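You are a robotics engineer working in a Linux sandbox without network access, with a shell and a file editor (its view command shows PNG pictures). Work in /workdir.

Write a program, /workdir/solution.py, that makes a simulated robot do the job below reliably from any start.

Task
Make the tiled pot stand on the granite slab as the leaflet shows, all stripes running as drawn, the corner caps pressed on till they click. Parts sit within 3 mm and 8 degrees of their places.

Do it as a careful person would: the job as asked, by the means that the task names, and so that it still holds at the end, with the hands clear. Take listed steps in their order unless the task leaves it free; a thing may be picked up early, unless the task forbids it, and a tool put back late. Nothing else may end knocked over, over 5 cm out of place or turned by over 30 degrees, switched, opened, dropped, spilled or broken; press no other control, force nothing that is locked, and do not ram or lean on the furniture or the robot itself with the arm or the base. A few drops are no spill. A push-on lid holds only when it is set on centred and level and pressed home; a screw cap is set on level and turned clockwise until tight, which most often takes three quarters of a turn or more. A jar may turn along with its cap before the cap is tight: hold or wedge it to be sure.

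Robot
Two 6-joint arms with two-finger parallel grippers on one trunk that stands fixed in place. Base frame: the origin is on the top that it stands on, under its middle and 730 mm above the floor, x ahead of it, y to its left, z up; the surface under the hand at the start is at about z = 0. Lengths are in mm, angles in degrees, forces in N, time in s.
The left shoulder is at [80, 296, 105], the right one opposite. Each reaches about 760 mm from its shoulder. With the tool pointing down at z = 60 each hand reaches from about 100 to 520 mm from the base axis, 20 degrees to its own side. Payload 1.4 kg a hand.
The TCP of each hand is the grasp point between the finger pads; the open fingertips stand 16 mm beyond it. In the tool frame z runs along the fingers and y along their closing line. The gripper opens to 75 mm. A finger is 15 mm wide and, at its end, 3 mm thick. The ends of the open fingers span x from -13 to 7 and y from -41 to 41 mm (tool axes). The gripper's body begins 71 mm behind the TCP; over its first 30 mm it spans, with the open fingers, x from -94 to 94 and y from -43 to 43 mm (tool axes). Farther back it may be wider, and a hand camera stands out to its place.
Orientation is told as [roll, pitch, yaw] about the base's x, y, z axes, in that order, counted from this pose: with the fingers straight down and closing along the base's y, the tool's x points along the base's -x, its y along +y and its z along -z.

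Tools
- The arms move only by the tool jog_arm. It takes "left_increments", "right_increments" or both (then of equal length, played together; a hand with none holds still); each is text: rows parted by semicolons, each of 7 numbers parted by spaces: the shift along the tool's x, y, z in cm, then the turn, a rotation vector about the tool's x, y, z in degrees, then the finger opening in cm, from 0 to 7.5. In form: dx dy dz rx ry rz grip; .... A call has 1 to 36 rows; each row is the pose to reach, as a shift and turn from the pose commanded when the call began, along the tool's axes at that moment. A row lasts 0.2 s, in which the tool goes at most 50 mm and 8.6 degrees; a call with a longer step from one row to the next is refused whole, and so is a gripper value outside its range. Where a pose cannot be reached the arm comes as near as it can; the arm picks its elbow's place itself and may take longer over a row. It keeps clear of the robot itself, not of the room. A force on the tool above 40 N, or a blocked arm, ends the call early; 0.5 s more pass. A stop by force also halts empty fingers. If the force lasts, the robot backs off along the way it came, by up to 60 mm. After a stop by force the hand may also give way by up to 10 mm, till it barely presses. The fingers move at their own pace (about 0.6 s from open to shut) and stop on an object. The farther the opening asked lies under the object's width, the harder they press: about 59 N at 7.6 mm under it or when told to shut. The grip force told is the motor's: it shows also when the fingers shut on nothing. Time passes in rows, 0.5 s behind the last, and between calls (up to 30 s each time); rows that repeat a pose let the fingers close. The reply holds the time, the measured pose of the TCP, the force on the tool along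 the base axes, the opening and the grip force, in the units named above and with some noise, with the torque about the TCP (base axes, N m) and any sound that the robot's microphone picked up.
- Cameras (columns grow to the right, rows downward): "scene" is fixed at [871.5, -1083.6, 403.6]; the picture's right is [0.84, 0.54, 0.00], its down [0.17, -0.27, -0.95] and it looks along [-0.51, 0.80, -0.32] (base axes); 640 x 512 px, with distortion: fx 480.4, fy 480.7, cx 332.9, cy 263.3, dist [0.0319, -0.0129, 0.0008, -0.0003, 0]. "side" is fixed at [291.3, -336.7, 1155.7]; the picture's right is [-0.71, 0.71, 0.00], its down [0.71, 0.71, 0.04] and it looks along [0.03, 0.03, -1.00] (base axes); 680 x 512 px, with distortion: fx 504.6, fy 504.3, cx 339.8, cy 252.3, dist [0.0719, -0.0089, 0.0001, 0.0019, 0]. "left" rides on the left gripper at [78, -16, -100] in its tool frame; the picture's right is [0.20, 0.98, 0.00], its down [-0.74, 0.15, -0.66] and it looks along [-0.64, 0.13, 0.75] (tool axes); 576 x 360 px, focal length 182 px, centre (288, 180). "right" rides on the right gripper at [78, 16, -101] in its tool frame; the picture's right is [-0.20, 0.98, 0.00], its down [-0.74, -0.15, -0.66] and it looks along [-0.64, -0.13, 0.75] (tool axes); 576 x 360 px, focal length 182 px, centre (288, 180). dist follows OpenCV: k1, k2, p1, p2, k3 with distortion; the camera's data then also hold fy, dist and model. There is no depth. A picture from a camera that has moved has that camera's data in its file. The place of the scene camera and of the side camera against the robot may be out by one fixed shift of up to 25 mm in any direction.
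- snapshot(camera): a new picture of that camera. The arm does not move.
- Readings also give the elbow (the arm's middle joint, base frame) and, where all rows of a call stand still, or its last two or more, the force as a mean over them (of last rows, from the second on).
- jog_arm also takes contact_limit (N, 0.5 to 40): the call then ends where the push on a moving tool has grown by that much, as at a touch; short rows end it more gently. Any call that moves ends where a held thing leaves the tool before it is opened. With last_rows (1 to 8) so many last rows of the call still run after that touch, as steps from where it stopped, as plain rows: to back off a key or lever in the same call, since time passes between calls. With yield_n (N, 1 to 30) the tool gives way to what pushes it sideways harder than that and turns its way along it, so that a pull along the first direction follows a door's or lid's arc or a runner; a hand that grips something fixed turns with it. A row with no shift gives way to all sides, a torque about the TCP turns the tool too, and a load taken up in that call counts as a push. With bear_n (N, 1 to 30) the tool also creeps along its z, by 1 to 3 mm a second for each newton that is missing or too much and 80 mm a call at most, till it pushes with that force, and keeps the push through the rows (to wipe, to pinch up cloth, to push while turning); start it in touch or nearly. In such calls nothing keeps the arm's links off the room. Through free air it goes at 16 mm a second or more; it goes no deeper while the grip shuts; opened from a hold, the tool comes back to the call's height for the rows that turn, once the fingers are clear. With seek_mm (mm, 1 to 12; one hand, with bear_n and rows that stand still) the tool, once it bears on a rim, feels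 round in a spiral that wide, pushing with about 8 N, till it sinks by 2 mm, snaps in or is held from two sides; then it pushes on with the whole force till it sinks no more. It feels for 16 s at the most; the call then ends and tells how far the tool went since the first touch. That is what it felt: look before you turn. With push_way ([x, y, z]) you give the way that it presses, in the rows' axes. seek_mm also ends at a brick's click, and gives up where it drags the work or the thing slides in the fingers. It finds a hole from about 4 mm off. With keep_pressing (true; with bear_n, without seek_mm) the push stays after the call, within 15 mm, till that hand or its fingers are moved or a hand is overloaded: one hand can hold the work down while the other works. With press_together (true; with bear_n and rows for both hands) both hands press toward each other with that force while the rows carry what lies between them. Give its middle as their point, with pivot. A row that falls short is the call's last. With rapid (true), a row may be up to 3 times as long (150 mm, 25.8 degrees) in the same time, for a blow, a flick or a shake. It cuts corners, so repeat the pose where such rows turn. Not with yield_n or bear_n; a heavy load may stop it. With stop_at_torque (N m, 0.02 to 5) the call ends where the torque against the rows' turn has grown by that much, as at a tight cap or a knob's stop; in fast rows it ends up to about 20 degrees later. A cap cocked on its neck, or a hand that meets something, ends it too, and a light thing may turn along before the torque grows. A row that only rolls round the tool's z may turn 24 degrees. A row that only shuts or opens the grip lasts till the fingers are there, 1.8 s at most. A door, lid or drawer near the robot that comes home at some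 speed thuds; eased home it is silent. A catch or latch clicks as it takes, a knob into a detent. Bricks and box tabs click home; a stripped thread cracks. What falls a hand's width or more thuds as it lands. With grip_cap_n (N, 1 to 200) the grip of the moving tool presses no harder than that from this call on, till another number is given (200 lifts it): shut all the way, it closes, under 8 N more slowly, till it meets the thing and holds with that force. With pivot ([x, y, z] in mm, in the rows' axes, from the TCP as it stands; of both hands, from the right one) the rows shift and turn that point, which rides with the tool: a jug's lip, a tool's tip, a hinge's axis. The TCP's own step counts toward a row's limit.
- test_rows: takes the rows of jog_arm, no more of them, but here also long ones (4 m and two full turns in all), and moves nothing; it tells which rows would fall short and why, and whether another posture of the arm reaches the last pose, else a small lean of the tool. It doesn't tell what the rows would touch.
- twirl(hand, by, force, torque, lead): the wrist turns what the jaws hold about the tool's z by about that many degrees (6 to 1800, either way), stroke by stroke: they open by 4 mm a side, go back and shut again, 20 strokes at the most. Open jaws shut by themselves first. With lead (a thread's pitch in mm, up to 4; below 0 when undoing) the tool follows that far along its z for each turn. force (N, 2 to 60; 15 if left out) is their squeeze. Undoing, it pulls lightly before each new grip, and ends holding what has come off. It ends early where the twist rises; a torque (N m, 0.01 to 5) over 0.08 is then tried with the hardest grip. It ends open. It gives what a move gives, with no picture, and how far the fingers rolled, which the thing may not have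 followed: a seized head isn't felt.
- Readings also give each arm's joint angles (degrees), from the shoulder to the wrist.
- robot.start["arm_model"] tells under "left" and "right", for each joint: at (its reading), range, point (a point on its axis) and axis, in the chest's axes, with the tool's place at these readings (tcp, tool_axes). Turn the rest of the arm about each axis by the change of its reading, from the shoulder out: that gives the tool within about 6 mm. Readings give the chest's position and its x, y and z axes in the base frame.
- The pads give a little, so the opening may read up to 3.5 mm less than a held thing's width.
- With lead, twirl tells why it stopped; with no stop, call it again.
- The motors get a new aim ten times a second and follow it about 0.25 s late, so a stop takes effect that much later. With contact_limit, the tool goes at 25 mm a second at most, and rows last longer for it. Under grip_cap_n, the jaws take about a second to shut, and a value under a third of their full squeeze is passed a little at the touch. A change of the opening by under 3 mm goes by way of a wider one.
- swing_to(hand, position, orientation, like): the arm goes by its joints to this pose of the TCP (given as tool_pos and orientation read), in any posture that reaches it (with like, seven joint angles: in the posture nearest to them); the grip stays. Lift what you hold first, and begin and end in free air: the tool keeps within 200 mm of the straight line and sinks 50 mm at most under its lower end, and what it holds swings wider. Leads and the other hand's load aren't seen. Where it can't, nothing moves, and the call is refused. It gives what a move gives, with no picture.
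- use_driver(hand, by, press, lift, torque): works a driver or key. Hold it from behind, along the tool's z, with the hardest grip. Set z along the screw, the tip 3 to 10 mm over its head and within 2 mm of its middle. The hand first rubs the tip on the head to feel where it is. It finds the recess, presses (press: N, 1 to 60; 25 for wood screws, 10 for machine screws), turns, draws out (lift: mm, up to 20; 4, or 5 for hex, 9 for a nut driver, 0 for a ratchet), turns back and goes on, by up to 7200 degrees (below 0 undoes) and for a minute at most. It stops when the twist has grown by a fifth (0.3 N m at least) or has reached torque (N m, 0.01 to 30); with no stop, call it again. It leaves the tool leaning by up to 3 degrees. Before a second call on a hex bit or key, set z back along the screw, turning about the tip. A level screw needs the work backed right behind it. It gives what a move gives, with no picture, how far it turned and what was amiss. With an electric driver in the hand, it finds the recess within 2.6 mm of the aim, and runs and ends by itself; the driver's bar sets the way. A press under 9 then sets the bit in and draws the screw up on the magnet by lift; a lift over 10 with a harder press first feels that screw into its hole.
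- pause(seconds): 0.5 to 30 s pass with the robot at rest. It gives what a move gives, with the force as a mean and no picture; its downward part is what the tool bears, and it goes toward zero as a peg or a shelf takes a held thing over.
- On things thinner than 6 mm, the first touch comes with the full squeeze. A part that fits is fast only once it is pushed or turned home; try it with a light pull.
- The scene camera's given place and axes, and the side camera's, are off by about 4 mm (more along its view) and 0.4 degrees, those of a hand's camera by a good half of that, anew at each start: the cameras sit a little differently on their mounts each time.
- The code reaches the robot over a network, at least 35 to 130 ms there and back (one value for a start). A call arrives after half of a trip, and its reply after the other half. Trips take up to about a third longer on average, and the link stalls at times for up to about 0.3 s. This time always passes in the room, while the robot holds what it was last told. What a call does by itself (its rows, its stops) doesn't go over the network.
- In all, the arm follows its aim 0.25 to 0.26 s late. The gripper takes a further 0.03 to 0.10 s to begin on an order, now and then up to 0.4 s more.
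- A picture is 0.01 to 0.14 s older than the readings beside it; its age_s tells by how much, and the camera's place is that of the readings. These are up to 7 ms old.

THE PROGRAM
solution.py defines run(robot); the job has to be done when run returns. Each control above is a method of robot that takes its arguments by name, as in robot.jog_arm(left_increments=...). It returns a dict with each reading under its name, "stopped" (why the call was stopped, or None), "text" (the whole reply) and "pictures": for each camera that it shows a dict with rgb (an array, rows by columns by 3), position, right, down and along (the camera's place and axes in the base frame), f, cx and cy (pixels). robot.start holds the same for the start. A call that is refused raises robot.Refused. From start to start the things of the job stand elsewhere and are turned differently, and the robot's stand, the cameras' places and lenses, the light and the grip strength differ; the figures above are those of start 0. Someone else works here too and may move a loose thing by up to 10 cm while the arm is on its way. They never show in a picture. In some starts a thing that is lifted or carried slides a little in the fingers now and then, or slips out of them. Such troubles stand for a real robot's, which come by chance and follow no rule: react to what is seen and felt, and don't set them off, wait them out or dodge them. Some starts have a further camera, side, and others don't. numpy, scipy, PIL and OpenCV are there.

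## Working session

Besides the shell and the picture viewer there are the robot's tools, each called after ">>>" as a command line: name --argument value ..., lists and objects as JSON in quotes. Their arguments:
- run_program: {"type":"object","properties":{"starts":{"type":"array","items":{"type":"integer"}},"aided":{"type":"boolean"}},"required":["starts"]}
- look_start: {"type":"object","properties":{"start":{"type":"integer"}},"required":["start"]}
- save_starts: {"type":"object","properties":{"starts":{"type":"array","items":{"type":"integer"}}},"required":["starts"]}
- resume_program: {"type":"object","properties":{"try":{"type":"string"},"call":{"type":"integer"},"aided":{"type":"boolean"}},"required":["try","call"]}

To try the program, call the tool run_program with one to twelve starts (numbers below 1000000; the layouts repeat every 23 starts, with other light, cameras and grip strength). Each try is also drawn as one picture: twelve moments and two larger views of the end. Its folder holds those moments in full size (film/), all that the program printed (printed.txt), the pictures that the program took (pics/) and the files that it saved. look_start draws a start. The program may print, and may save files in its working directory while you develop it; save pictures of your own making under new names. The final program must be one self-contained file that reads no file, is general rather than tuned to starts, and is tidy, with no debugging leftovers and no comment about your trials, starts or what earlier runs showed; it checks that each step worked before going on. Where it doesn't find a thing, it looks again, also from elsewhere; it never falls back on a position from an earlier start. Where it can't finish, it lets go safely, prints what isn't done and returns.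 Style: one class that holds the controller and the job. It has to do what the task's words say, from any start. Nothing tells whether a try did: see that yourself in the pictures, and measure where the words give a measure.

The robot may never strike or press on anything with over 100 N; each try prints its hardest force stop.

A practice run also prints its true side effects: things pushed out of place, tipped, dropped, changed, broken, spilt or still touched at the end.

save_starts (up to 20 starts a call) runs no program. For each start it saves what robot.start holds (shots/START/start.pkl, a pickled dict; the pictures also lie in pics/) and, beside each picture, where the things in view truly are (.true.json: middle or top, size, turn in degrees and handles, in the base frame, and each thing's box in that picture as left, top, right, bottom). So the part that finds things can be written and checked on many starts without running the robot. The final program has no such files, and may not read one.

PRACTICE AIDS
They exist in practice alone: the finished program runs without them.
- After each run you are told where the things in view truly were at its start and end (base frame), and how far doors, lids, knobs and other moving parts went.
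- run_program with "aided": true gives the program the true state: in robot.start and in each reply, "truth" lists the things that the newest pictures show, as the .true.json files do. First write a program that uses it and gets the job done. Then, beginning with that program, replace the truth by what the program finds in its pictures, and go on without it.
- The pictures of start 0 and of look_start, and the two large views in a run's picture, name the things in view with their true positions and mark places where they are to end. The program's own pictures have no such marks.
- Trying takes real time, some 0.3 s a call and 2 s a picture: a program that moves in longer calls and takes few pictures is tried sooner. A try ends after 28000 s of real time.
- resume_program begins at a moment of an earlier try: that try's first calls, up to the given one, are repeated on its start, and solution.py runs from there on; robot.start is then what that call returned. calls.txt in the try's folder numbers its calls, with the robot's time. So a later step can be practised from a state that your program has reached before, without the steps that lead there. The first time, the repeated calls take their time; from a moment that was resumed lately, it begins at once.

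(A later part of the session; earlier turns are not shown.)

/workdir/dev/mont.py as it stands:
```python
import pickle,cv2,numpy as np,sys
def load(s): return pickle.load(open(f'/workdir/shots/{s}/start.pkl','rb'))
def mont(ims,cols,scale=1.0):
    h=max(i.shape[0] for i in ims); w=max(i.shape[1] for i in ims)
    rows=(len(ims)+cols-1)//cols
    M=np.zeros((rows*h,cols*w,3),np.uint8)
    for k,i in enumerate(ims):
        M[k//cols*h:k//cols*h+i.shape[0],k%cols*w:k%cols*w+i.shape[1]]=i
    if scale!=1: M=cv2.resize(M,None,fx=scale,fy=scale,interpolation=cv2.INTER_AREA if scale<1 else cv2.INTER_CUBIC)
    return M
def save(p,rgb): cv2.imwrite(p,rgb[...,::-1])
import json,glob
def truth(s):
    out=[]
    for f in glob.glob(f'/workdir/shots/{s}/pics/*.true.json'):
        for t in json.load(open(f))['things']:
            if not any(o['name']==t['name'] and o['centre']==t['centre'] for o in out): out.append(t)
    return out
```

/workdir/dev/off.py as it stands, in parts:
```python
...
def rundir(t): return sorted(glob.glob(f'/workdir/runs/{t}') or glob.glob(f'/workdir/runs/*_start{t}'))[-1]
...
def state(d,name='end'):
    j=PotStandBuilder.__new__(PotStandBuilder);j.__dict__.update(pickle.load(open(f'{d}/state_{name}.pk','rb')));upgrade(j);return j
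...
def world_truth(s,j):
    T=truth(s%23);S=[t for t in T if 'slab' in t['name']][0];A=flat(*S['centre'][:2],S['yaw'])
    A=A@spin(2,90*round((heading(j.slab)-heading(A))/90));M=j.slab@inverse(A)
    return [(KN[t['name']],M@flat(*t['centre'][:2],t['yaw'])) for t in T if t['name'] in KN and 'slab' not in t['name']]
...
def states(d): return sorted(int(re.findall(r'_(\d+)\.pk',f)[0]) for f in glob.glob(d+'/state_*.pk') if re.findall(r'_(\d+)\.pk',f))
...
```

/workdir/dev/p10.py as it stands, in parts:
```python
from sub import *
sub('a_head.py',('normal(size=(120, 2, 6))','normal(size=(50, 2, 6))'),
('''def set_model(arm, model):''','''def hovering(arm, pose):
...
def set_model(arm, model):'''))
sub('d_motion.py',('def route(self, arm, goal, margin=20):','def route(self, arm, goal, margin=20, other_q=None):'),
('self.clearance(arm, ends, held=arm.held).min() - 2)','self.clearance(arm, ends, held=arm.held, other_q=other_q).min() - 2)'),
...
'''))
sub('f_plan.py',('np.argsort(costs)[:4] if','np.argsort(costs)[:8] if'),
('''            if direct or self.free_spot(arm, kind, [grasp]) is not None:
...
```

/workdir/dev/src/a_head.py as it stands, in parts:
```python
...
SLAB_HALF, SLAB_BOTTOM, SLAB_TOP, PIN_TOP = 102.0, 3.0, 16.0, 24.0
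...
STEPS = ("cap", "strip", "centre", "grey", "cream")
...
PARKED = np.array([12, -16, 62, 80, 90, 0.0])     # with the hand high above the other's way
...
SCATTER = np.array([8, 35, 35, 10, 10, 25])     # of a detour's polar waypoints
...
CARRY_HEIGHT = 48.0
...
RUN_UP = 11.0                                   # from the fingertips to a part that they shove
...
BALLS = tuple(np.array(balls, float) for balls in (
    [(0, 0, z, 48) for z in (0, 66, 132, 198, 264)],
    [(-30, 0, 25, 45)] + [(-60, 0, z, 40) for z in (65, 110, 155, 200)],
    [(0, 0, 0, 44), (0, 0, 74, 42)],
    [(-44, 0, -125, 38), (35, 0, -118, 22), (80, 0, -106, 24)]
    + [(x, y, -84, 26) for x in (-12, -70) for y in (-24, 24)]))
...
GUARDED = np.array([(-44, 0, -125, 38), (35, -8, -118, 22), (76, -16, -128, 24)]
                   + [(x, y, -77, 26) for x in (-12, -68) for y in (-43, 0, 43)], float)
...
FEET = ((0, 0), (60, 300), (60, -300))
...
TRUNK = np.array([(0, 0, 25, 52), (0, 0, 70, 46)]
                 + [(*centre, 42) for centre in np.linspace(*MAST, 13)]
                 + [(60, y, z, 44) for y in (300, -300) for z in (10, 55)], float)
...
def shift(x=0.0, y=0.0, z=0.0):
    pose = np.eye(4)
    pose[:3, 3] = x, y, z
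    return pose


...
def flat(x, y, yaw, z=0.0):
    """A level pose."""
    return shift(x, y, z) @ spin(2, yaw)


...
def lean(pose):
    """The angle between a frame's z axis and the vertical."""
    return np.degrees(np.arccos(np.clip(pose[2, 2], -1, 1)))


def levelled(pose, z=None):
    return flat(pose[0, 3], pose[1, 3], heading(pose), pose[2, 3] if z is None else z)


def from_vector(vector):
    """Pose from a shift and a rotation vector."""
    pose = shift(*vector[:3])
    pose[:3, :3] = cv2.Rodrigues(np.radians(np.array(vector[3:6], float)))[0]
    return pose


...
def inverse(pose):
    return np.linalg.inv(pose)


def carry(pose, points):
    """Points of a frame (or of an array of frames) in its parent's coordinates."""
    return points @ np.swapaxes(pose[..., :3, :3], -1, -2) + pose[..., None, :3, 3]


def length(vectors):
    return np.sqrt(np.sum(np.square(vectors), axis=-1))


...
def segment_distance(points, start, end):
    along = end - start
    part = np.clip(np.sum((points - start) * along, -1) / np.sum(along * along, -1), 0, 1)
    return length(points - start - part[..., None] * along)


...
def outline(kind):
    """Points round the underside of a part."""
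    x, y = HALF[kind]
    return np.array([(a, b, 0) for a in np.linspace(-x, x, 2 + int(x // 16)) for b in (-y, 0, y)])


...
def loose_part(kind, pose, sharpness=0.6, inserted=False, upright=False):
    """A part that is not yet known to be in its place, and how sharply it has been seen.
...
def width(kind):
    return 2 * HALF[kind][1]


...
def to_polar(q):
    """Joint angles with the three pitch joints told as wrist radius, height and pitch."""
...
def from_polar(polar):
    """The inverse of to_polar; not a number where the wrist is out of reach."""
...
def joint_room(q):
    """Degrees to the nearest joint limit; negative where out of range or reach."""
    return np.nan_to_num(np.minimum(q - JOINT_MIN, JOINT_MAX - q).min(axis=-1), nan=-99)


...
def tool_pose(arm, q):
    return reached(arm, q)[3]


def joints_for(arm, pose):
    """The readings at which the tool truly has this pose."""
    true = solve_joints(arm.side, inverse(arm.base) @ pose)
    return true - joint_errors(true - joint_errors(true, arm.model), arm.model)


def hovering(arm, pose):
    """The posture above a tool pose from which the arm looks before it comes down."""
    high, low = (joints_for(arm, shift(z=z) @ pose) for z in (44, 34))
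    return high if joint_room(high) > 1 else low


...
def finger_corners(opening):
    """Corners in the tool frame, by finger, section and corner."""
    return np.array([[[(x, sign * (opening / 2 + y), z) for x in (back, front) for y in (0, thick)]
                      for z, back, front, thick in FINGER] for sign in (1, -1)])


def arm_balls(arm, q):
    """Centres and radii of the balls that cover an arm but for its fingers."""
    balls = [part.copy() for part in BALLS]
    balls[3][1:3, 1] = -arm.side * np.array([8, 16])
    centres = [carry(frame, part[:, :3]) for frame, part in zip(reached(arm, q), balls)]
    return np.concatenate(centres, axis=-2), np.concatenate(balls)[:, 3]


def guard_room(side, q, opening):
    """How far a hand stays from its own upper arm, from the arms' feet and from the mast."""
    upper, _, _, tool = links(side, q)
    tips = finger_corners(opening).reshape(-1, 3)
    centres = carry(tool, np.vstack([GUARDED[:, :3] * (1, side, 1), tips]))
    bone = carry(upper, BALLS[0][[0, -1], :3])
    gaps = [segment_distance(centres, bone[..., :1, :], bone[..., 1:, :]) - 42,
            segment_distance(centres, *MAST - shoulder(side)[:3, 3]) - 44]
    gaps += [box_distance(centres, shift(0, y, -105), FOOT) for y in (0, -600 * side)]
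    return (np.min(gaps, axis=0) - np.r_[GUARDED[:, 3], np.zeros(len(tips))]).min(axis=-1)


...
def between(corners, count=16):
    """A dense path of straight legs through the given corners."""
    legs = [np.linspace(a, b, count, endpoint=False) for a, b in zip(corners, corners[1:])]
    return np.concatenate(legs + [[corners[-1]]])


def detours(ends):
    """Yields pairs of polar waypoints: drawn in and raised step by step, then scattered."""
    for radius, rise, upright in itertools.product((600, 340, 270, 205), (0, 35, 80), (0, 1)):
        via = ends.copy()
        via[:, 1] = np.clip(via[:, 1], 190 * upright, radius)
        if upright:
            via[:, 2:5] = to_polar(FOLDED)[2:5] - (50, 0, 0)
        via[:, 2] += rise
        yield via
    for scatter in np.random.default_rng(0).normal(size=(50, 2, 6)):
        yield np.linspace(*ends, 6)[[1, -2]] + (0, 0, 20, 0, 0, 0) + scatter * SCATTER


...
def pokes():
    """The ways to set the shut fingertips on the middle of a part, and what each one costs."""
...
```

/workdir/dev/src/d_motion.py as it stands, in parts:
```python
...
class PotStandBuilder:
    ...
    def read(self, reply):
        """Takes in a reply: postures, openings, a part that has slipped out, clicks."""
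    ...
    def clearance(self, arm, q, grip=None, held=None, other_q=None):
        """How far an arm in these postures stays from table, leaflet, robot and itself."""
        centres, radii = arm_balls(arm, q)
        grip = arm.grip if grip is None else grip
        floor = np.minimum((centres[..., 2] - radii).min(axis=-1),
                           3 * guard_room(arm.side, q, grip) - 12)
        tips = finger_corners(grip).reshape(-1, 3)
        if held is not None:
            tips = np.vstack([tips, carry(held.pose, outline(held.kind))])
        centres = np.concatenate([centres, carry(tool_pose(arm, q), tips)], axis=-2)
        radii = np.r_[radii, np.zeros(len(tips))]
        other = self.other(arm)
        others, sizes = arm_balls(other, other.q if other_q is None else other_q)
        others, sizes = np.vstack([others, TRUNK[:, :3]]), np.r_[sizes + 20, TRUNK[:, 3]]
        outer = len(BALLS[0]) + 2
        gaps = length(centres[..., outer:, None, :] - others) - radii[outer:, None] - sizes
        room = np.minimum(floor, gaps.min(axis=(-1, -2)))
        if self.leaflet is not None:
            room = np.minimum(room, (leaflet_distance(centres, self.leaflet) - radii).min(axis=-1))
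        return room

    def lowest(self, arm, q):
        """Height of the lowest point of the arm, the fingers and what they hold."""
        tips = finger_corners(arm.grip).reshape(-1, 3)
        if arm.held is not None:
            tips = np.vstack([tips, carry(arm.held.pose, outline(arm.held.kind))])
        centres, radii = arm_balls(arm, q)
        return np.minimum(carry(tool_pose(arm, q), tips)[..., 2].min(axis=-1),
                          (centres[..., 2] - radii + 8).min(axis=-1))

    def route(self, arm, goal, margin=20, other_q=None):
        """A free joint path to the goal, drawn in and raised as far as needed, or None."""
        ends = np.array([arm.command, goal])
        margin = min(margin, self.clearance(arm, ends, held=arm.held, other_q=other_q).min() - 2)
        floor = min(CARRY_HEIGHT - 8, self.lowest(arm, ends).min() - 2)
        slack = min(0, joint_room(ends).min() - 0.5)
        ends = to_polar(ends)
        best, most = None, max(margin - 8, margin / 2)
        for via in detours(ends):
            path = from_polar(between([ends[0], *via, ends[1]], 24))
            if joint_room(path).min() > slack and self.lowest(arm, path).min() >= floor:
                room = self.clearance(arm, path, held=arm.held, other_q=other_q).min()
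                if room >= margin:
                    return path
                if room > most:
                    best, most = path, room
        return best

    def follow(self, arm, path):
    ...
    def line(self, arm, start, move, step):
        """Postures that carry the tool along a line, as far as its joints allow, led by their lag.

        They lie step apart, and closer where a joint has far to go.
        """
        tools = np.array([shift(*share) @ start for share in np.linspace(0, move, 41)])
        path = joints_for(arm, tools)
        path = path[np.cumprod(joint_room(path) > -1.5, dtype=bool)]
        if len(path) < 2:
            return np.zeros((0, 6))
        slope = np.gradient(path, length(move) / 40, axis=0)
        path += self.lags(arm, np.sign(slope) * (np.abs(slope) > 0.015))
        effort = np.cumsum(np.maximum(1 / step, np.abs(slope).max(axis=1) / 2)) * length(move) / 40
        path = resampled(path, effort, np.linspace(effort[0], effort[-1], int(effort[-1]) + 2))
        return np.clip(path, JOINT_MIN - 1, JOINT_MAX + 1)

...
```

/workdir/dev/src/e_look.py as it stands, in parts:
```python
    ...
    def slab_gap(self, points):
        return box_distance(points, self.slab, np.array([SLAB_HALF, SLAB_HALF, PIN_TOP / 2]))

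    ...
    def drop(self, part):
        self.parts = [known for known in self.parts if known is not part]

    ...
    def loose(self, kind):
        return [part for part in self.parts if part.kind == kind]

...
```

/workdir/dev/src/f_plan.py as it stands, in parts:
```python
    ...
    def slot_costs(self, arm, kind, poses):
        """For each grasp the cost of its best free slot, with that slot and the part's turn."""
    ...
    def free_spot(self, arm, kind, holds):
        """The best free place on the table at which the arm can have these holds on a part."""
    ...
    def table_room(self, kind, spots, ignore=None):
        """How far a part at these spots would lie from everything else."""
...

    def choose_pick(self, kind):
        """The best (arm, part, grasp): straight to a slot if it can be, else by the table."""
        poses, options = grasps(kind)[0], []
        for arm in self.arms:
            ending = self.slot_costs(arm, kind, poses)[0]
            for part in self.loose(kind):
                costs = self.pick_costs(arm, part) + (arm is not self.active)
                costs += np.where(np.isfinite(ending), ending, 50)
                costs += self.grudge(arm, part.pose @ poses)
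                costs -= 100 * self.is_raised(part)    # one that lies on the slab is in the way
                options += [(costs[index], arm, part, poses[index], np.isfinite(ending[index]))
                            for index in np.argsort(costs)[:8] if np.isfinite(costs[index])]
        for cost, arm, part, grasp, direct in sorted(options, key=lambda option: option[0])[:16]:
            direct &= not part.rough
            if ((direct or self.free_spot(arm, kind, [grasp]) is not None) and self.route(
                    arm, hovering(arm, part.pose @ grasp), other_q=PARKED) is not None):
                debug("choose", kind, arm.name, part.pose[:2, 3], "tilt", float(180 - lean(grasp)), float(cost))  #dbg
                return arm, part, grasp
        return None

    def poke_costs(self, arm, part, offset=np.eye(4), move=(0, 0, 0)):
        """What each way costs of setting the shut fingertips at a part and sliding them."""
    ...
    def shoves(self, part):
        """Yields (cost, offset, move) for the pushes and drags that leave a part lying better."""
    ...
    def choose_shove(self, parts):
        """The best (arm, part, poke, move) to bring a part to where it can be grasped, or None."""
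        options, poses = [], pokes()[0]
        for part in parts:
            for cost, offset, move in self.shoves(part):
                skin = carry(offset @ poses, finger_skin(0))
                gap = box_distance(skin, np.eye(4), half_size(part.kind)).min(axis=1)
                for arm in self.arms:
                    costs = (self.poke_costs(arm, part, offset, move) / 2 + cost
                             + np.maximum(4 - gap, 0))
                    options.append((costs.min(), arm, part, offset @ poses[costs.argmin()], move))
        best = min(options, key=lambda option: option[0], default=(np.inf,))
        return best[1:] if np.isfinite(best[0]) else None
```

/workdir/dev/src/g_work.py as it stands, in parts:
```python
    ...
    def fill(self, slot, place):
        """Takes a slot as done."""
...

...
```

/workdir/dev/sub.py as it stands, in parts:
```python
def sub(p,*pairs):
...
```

```bash
cd /workdir/dev; rm -rf /tmp/src_024; cp -r src /tmp/src_024; cat > p11.py <<'E'
from sub import *
sub('a_head.py',("    [(0, 0, 0, 44), (0, 0, 74, 42)],\n","    [(0, 0, 0, 44), (0, 0, 74, 42), (-62, 0, 58, 33)],\n"))
sub('d_motion.py',("""        floor = np.minimum((centres[..., 2] - radii).min(axis=-1),
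                           3 * guard_room(arm.side, q, grip) - 12)
        tips = finger_corners(grip).reshape(-1, 3)
        if held is not None:
            tips = np.vstack([tips, carry(held.pose, outline(held.kind))])
        centres = np.concatenate([centres, carry(tool_pose(arm, q), tips)], axis=-2)
        radii = np.r_[radii, np.zeros(len(tips))]
""","""        floor = np.minimum((centres[..., 2] - radii).min(axis=-1),
                           3 * guard_room(arm.side, q, grip) - 12)
        tips = carry(tool_pose(arm, q), hand_points(grip, held))
        if held is not None:
            bone = centres[..., None, 0, :], centres[..., None, len(BALLS[0]) - 1, :]
            floor = np.minimum(floor, segment_distance(tips, *bone).min(axis=-1) - 40)
        centres = np.concatenate([centres, tips], axis=-2)
        radii = np.r_[radii, np.zeros(tips.shape[-2])]
"""),("""        tips = finger_corners(arm.grip).reshape(-1, 3)
        if arm.held is not None:
            tips = np.vstack([tips, carry(arm.held.pose, outline(arm.held.kind))])
        centres, radii = arm_balls(arm, q)
        return np.minimum(carry(tool_pose(arm, q), tips)[..., 2].min(axis=-1),
                          (centres[..., 2] - radii + 8).min(axis=-1))
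""","""        tips = carry(tool_pose(arm, q), hand_points(arm.grip, arm.held))
        centres, radii = arm_balls(arm, q)
        return np.minimum(tips[..., 2].min(axis=-1), (centres[..., 2] - radii + 8).min(axis=-1))
"""))
sub('a_head.py',('''def arm_balls(arm, q):''','''def hand_points(opening, held=None):
    """The corners of the fingers and of what they hold, in the tool frame."""
    load = [] if held is None else [carry(held.pose, outline(held.kind))]
    return np.vstack([finger_corners(opening).reshape(-1, 3), *load])


def arm_balls(arm, q):'''),("""    tips = finger_corners(opening).reshape(-1, 3)
    centres = carry(tool, np.vstack([GUARDED""","""    tips = hand_points(opening)
    centres = carry(tool, np.vstack([GUARDED"""))
sub('f_plan.py',("""            if ((direct or self.free_spot(arm, kind, [grasp]) is not None) and self.route(
                    arm, hovering(arm, part.pose @ grasp), other_q=PARKED) is not None):
""","""            if ((direct or self.free_spot(arm, kind, [grasp]) is not None)
                    and self.has_route(arm, part.pose @ grasp)):
"""),('''    def choose_pick(self, kind):''','''    def has_route(self, arm, tool):
        """Whether the arm can get above this tool pose once the other is out of its way."""
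        return self.route(arm, hovering(arm, tool), other_q=PARKED) is not None

    def choose_pick(self, kind):'''),
("""                    options.append((costs.min(), arm, part, offset @ poses[costs.argmin()], move))
        best = min(options, key=lambda option: option[0], default=(np.inf,))
        return best[1:] if np.isfinite(best[0]) else None
""","""                    options += [(costs[index], arm, part, offset @ poses[index], move)
                                for index in np.argsort(costs)[:2] if np.isfinite(costs[index])]
        for _, arm, part, poke, move in sorted(options, key=lambda option: option[0])[:60]:
            tool = levelled(part.pose) @ poke
            stroke = joints_for(arm, np.array([shift(*way) @ tool for way in np.linspace(0, move, 9)]))
            if self.clearance(arm, stroke, 0, other_q=PARKED).min() > 0 and self.has_route(arm, tool):
                return arm, part, poke, move
        return None
"""))
E
PYTHONPATH=. python3 p11.py; grep -n "BALLS\[" src/*.py; awk 'length>100 && !/#dbg/ {print FILENAME": "FNR}' src/*.py
cat > t106.py <<'E'
# plan-only simulation over all layouts: python3 t106.py [src dir]
from off import *
import off; off.debug=lambda *a:0
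from multiprocessing import Pool
G=globals()
if len(sys.argv)>1 and sys.argv[1]!='-':
    exec(''.join(open(f).read() for f in sorted(glob.glob(sys.argv[1]+'/*.py'))),G)
debug=lambda *a:0
def one(d):
    s=int(d.split('start')[1]);j=state(d,states(d)[0]);j.__class__=G['PotStandBuilder'];e=state(d,'end');j.seen=np.maximum(j.seen,e.seen);j.footing=e.footing
    j.parts=[loose_part(k,P) for k,P in world_truth(s,j)]+[p for p in j.parts if p.kind=='cap']
    caps=[]
    for p in j.parts:
        if p.kind=='cap' and any(length((p.pose-c.pose)[:2,3])<25 for c in caps): p.kind='x'
        elif p.kind=='cap': caps.append(p)
    j.parts=[p for p in j.parts if p.kind!='x'];out=[];t0=time.time()
    def park():
        for a in j.arms: a.q=a.command=PARKED.copy();a.held=None;a.grip=60
    for kind in STEPS:
        for it in range(14):
            if not j.loose(kind) or not any(x.kind==kind for x in j.slots): break
            park();pk=j.choose_pick(kind)
            if pk is None:
                sh=j.choose_shove(j.loose(kind))
                if sh is None: out.append(f'STUCK {kind} {[p.pose[:2,3].round() for p in j.loose(kind)]}');j.parts=[p for p in j.parts if p.kind!=kind];break
                arm,part,poke,move=sh;out.append(f'shove {kind} {part.pose[:2,3].round()} {move[:2].round()}')
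                part.pose=shift(*move*(1-RUN_UP/length(move)))@part.pose;continue
            arm,part,g=pk;j.drop(part);arm.held=Record(kind=kind,pose=inverse(g),grasp=g);arm.grip=width(kind)-8
            arm.q=arm.command=hovering(arm,part.pose@g)
            c,pl=j.slot_costs(arm,kind,g[None])
            if np.isfinite(c[0]):
                slot,place=pl[0];goal=joints_for(arm,shift(z=CARRY_HEIGHT-SLAB_TOP)@j.slab@place@g)
                path=j.route(arm,goal)
                if path is None: out.append(f'NOROUTE {kind} {part.pose[:2,3].round()}')
                if c[0]>14: out.append(f'slot {kind} {c[0]:.0f}')
                j.fill(slot,place)
            else:
                spot=j.free_spot(arm,kind,[g]);out.append(f'via {kind}')
                if spot is None: out.append('NOSPOT');continue
                if j.route(arm,joints_for(arm,shift(z=34)@spot@g)) is None: out.append(f'NOROUTE-via {kind} {part.pose[:2,3].round()}')
                j.parts.append(loose_part(kind,spot))
        else: out.append('LOOP '+kind)
    return f'L{s%23} {d[-12:]} {time.time()-t0:.0f}s: '+'; '.join(out)
D={}
for d in sorted(glob.glob('/workdir/runs/01[6-9]_*')+glob.glob('/workdir/runs/02[014]_*')):
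    if states(d) and os.path.exists(d+'/state_end.pk'): D.setdefault(int(d.split('start')[1])%23,[]).append(d)
ls=[int(x) for x in sys.argv[2].split(',')] if len(sys.argv)>2 else sorted(D)
n=int(sys.argv[3]) if len(sys.argv)>3 else 1
print(len(D))
for r in Pool(2).imap(one,[d for l in ls for d in D[l][-n:]]): print(r,flush=True)
E
time python3 t106.py
```

```text
src/a_head.py:350:    bone = carry(upper, BALLS[0][[0, -1], :3])
src/d_motion.py:103:            bone = centres[..., None, 0, :], centres[..., None, len(BALLS[0]) - 1, :]
src/d_motion.py:110:        outer = len(BALLS[0]) + 2
src/e_look.py:35:        gripper = len(BALLS[3])
src/f_plan.py: 183
src/f_plan.py: 184
19
L0 024_start207 12s: shove strip [ 780. -359.] [-143.  -39.]; shove strip [ 647. -395.] [-108.    9.]
L1 021_start116 10s: shove cream [707. 195.] [-96. 112.]; shove cream [672. 469.] [-138.  -52.]
L2 /021_start94 8s: 
L3 024_start210 7s: shove cap [ 731. -423.] [-148.  -11.]; via strip; via grey; via cream
L5 024_start212 17s: via cap; shove strip [ 796. -328.] [-100. -109.]; via strip; shove strip [ 595. -586.] [-104.   56.]; NOROUTE centre [  -5. -129.]
L6 021_start121 13s: via cap; shove cap [ 766. -353.] [-146.   26.]; shove strip [ 623. -461.] [-105.   25.]
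L7 024_start214 11s: via strip
L9 024_start216 8s: NOROUTE cap [ -57. -243.]
L10 024_start217 10s: via strip; via cream
L11 021_start126 10s: shove grey [786. 219.] [-57.  20.]; shove grey [740. 235.] [-148.   -1.]; shove cream [751. 406.] [-147.  -16.]
L14 024_start221 8s: 
L15 024_start222 10s: via cream
L16 024_start223 10s: shove strip [ 746. -388.] [-144.   36.]; shove grey [  34. -169.] [136.  22.]
L17 /020_start86 7s: 
L18 /020_start87 7s: 
L19 024_start226 7s: 
L20 024_start227 11s: shove cream [114. 191.] [77. 13.]
L21 /021_start90 11s: shove grey [143. 343.] [109. -84.]
L22 024_start229 6s: 
real	1m35.728s
user	2m39.390s
sys	0m18.063s
```

```bash
cd /workdir/dev; sed -i "s#glob.glob('/workdir/runs/01\[6-9\]_\*')+glob.glob('/workdir/runs/02\[014\]_\*')#glob.glob('/workdir/runs/01[0-9]_*')+glob.glob('/workdir/runs/02[0-9]_*')#" t106.py; ls ../runs | awk -F'start' '{l=$2%23; if(l==4||l==8||l==12||l==13) printf "%s(L%d) ", $0,l}'; echo; echo new; python3 t106.py - 5,9,10,16,6,15 3; echo old; python3 t106.py /tmp/src_024 5,9,10,16,6,15 3
```

```text
006_start12(L12) 007_start13(L13) 009_start4(L4) 011_start13(L13) 011_start4(L4) 011_start8(L8) 015_start73(L4) 015_start77(L8) 015_start81(L12) 022_start142(L4) 022_start151(L13) 022_start174(L13) 
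new
23
L5 /020_start97 19s: via cap; shove strip [ 797. -329.] [-100. -109.]; via strip; shove strip [ 595. -586.] [-104.   56.]; NOROUTE centre [  -4. -128.]
L5 021_start120 18s: via cap; shove strip [ 796. -329.] [-100. -109.]; via strip; shove strip [ 595. -587.] [-104.   56.]; NOROUTE centre [  -5. -129.]
L5 024_start212 18s: via cap; shove strip [ 796. -328.] [-100. -109.]; via strip; shove strip [ 595. -586.] [-104.   56.]; NOROUTE centre [  -5. -129.]
L9 020_start101 9s: NOROUTE cap [ -57. -239.]
L9 021_start124 13s: shove cap [ 128. -294.] [ 79. 125.]
L9 024_start216 10s: NOROUTE cap [ -57. -243.]
L10 023_start148 9s: via strip; via cream
L10 023_start194 8s: via strip; via cream
L10 024_start217 10s: via strip; via cream
L16 020_start108 10s: shove strip [ 747. -387.] [-144.   36.]; shove grey [  35. -168.] [126.  20.]
L16 021_start131 10s: shove strip [ 747. -387.] [-144.   36.]; shove grey [  34. -169.] [136.  22.]
L16 024_start223 10s: shove strip [ 746. -388.] [-144.   36.]; shove grey [  34. -169.] [136.  22.]
L6 /012_start52 10s: via cap; shove strip [ 621. -461.] [-99.  43.]; NOROUTE grey [  19. -137.]
L6 /020_start98 15s: via cap; shove strip [ 623. -459.] [-105.   25.]; NOROUTE grey [  20. -137.]
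L6 021_start121 11s: via cap; shove cap [ 766. -353.] [-146.   26.]; shove strip [ 623. -461.] [-105.   25.]
L15 023_start176 10s: via cream
L15 023_start199 8s: via cream
L15 024_start222 11s: via cream
old
23
L5 /020_start97 19s: via cap; shove strip [ 797. -329.] [-100. -109.]; via strip; shove strip [ 595. -586.] [-104.   56.]
L5 021_start120 20s: via cap; shove strip [ 796. -329.] [-100. -109.]; via strip; shove strip [ 595. -587.] [-104.   56.]
L5 024_start212 18s: via cap; shove strip [ 796. -328.] [-100. -109.]; via strip; shove strip [ 595. -586.] [-104.   56.]
L9 020_start101 8s: 
L9 021_start124 15s: shove cap [ 128. -294.] [ 79. 125.]
L9 024_start216 7s: 
L10 023_start148 10s: via strip; via cream
L10 023_start194 7s: via strip; via cream
L10 024_start217 10s: via strip; via cream
L16 020_start108 12s: shove strip [ 747. -387.] [-144.   36.]; shove grey [  35. -168.] [129.  72.]
L16 021_start131 11s: shove strip [ 747. -387.] [-144.   36.]; shove grey [  34. -169.] [129.  72.]
L16 024_start223 12s: shove strip [ 746. -388.] [-144.   36.]; shove grey [  34. -169.] [129.  72.]
L6 /012_start52 10s: via cap; shove strip [ 621. -461.] [-99.  43.]
L6 /020_start98 12s: via cap; shove strip [ 623. -459.] [-105.   25.]
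L6 021_start121 12s: via cap; shove cap [ 766. -353.] [-146.   26.]; shove strip [ 623. -461.] [-105.   25.]
L15 023_start176 8s: via cream
L15 023_start199 9s: via cream
L15 024_start222 10s: via cream
```

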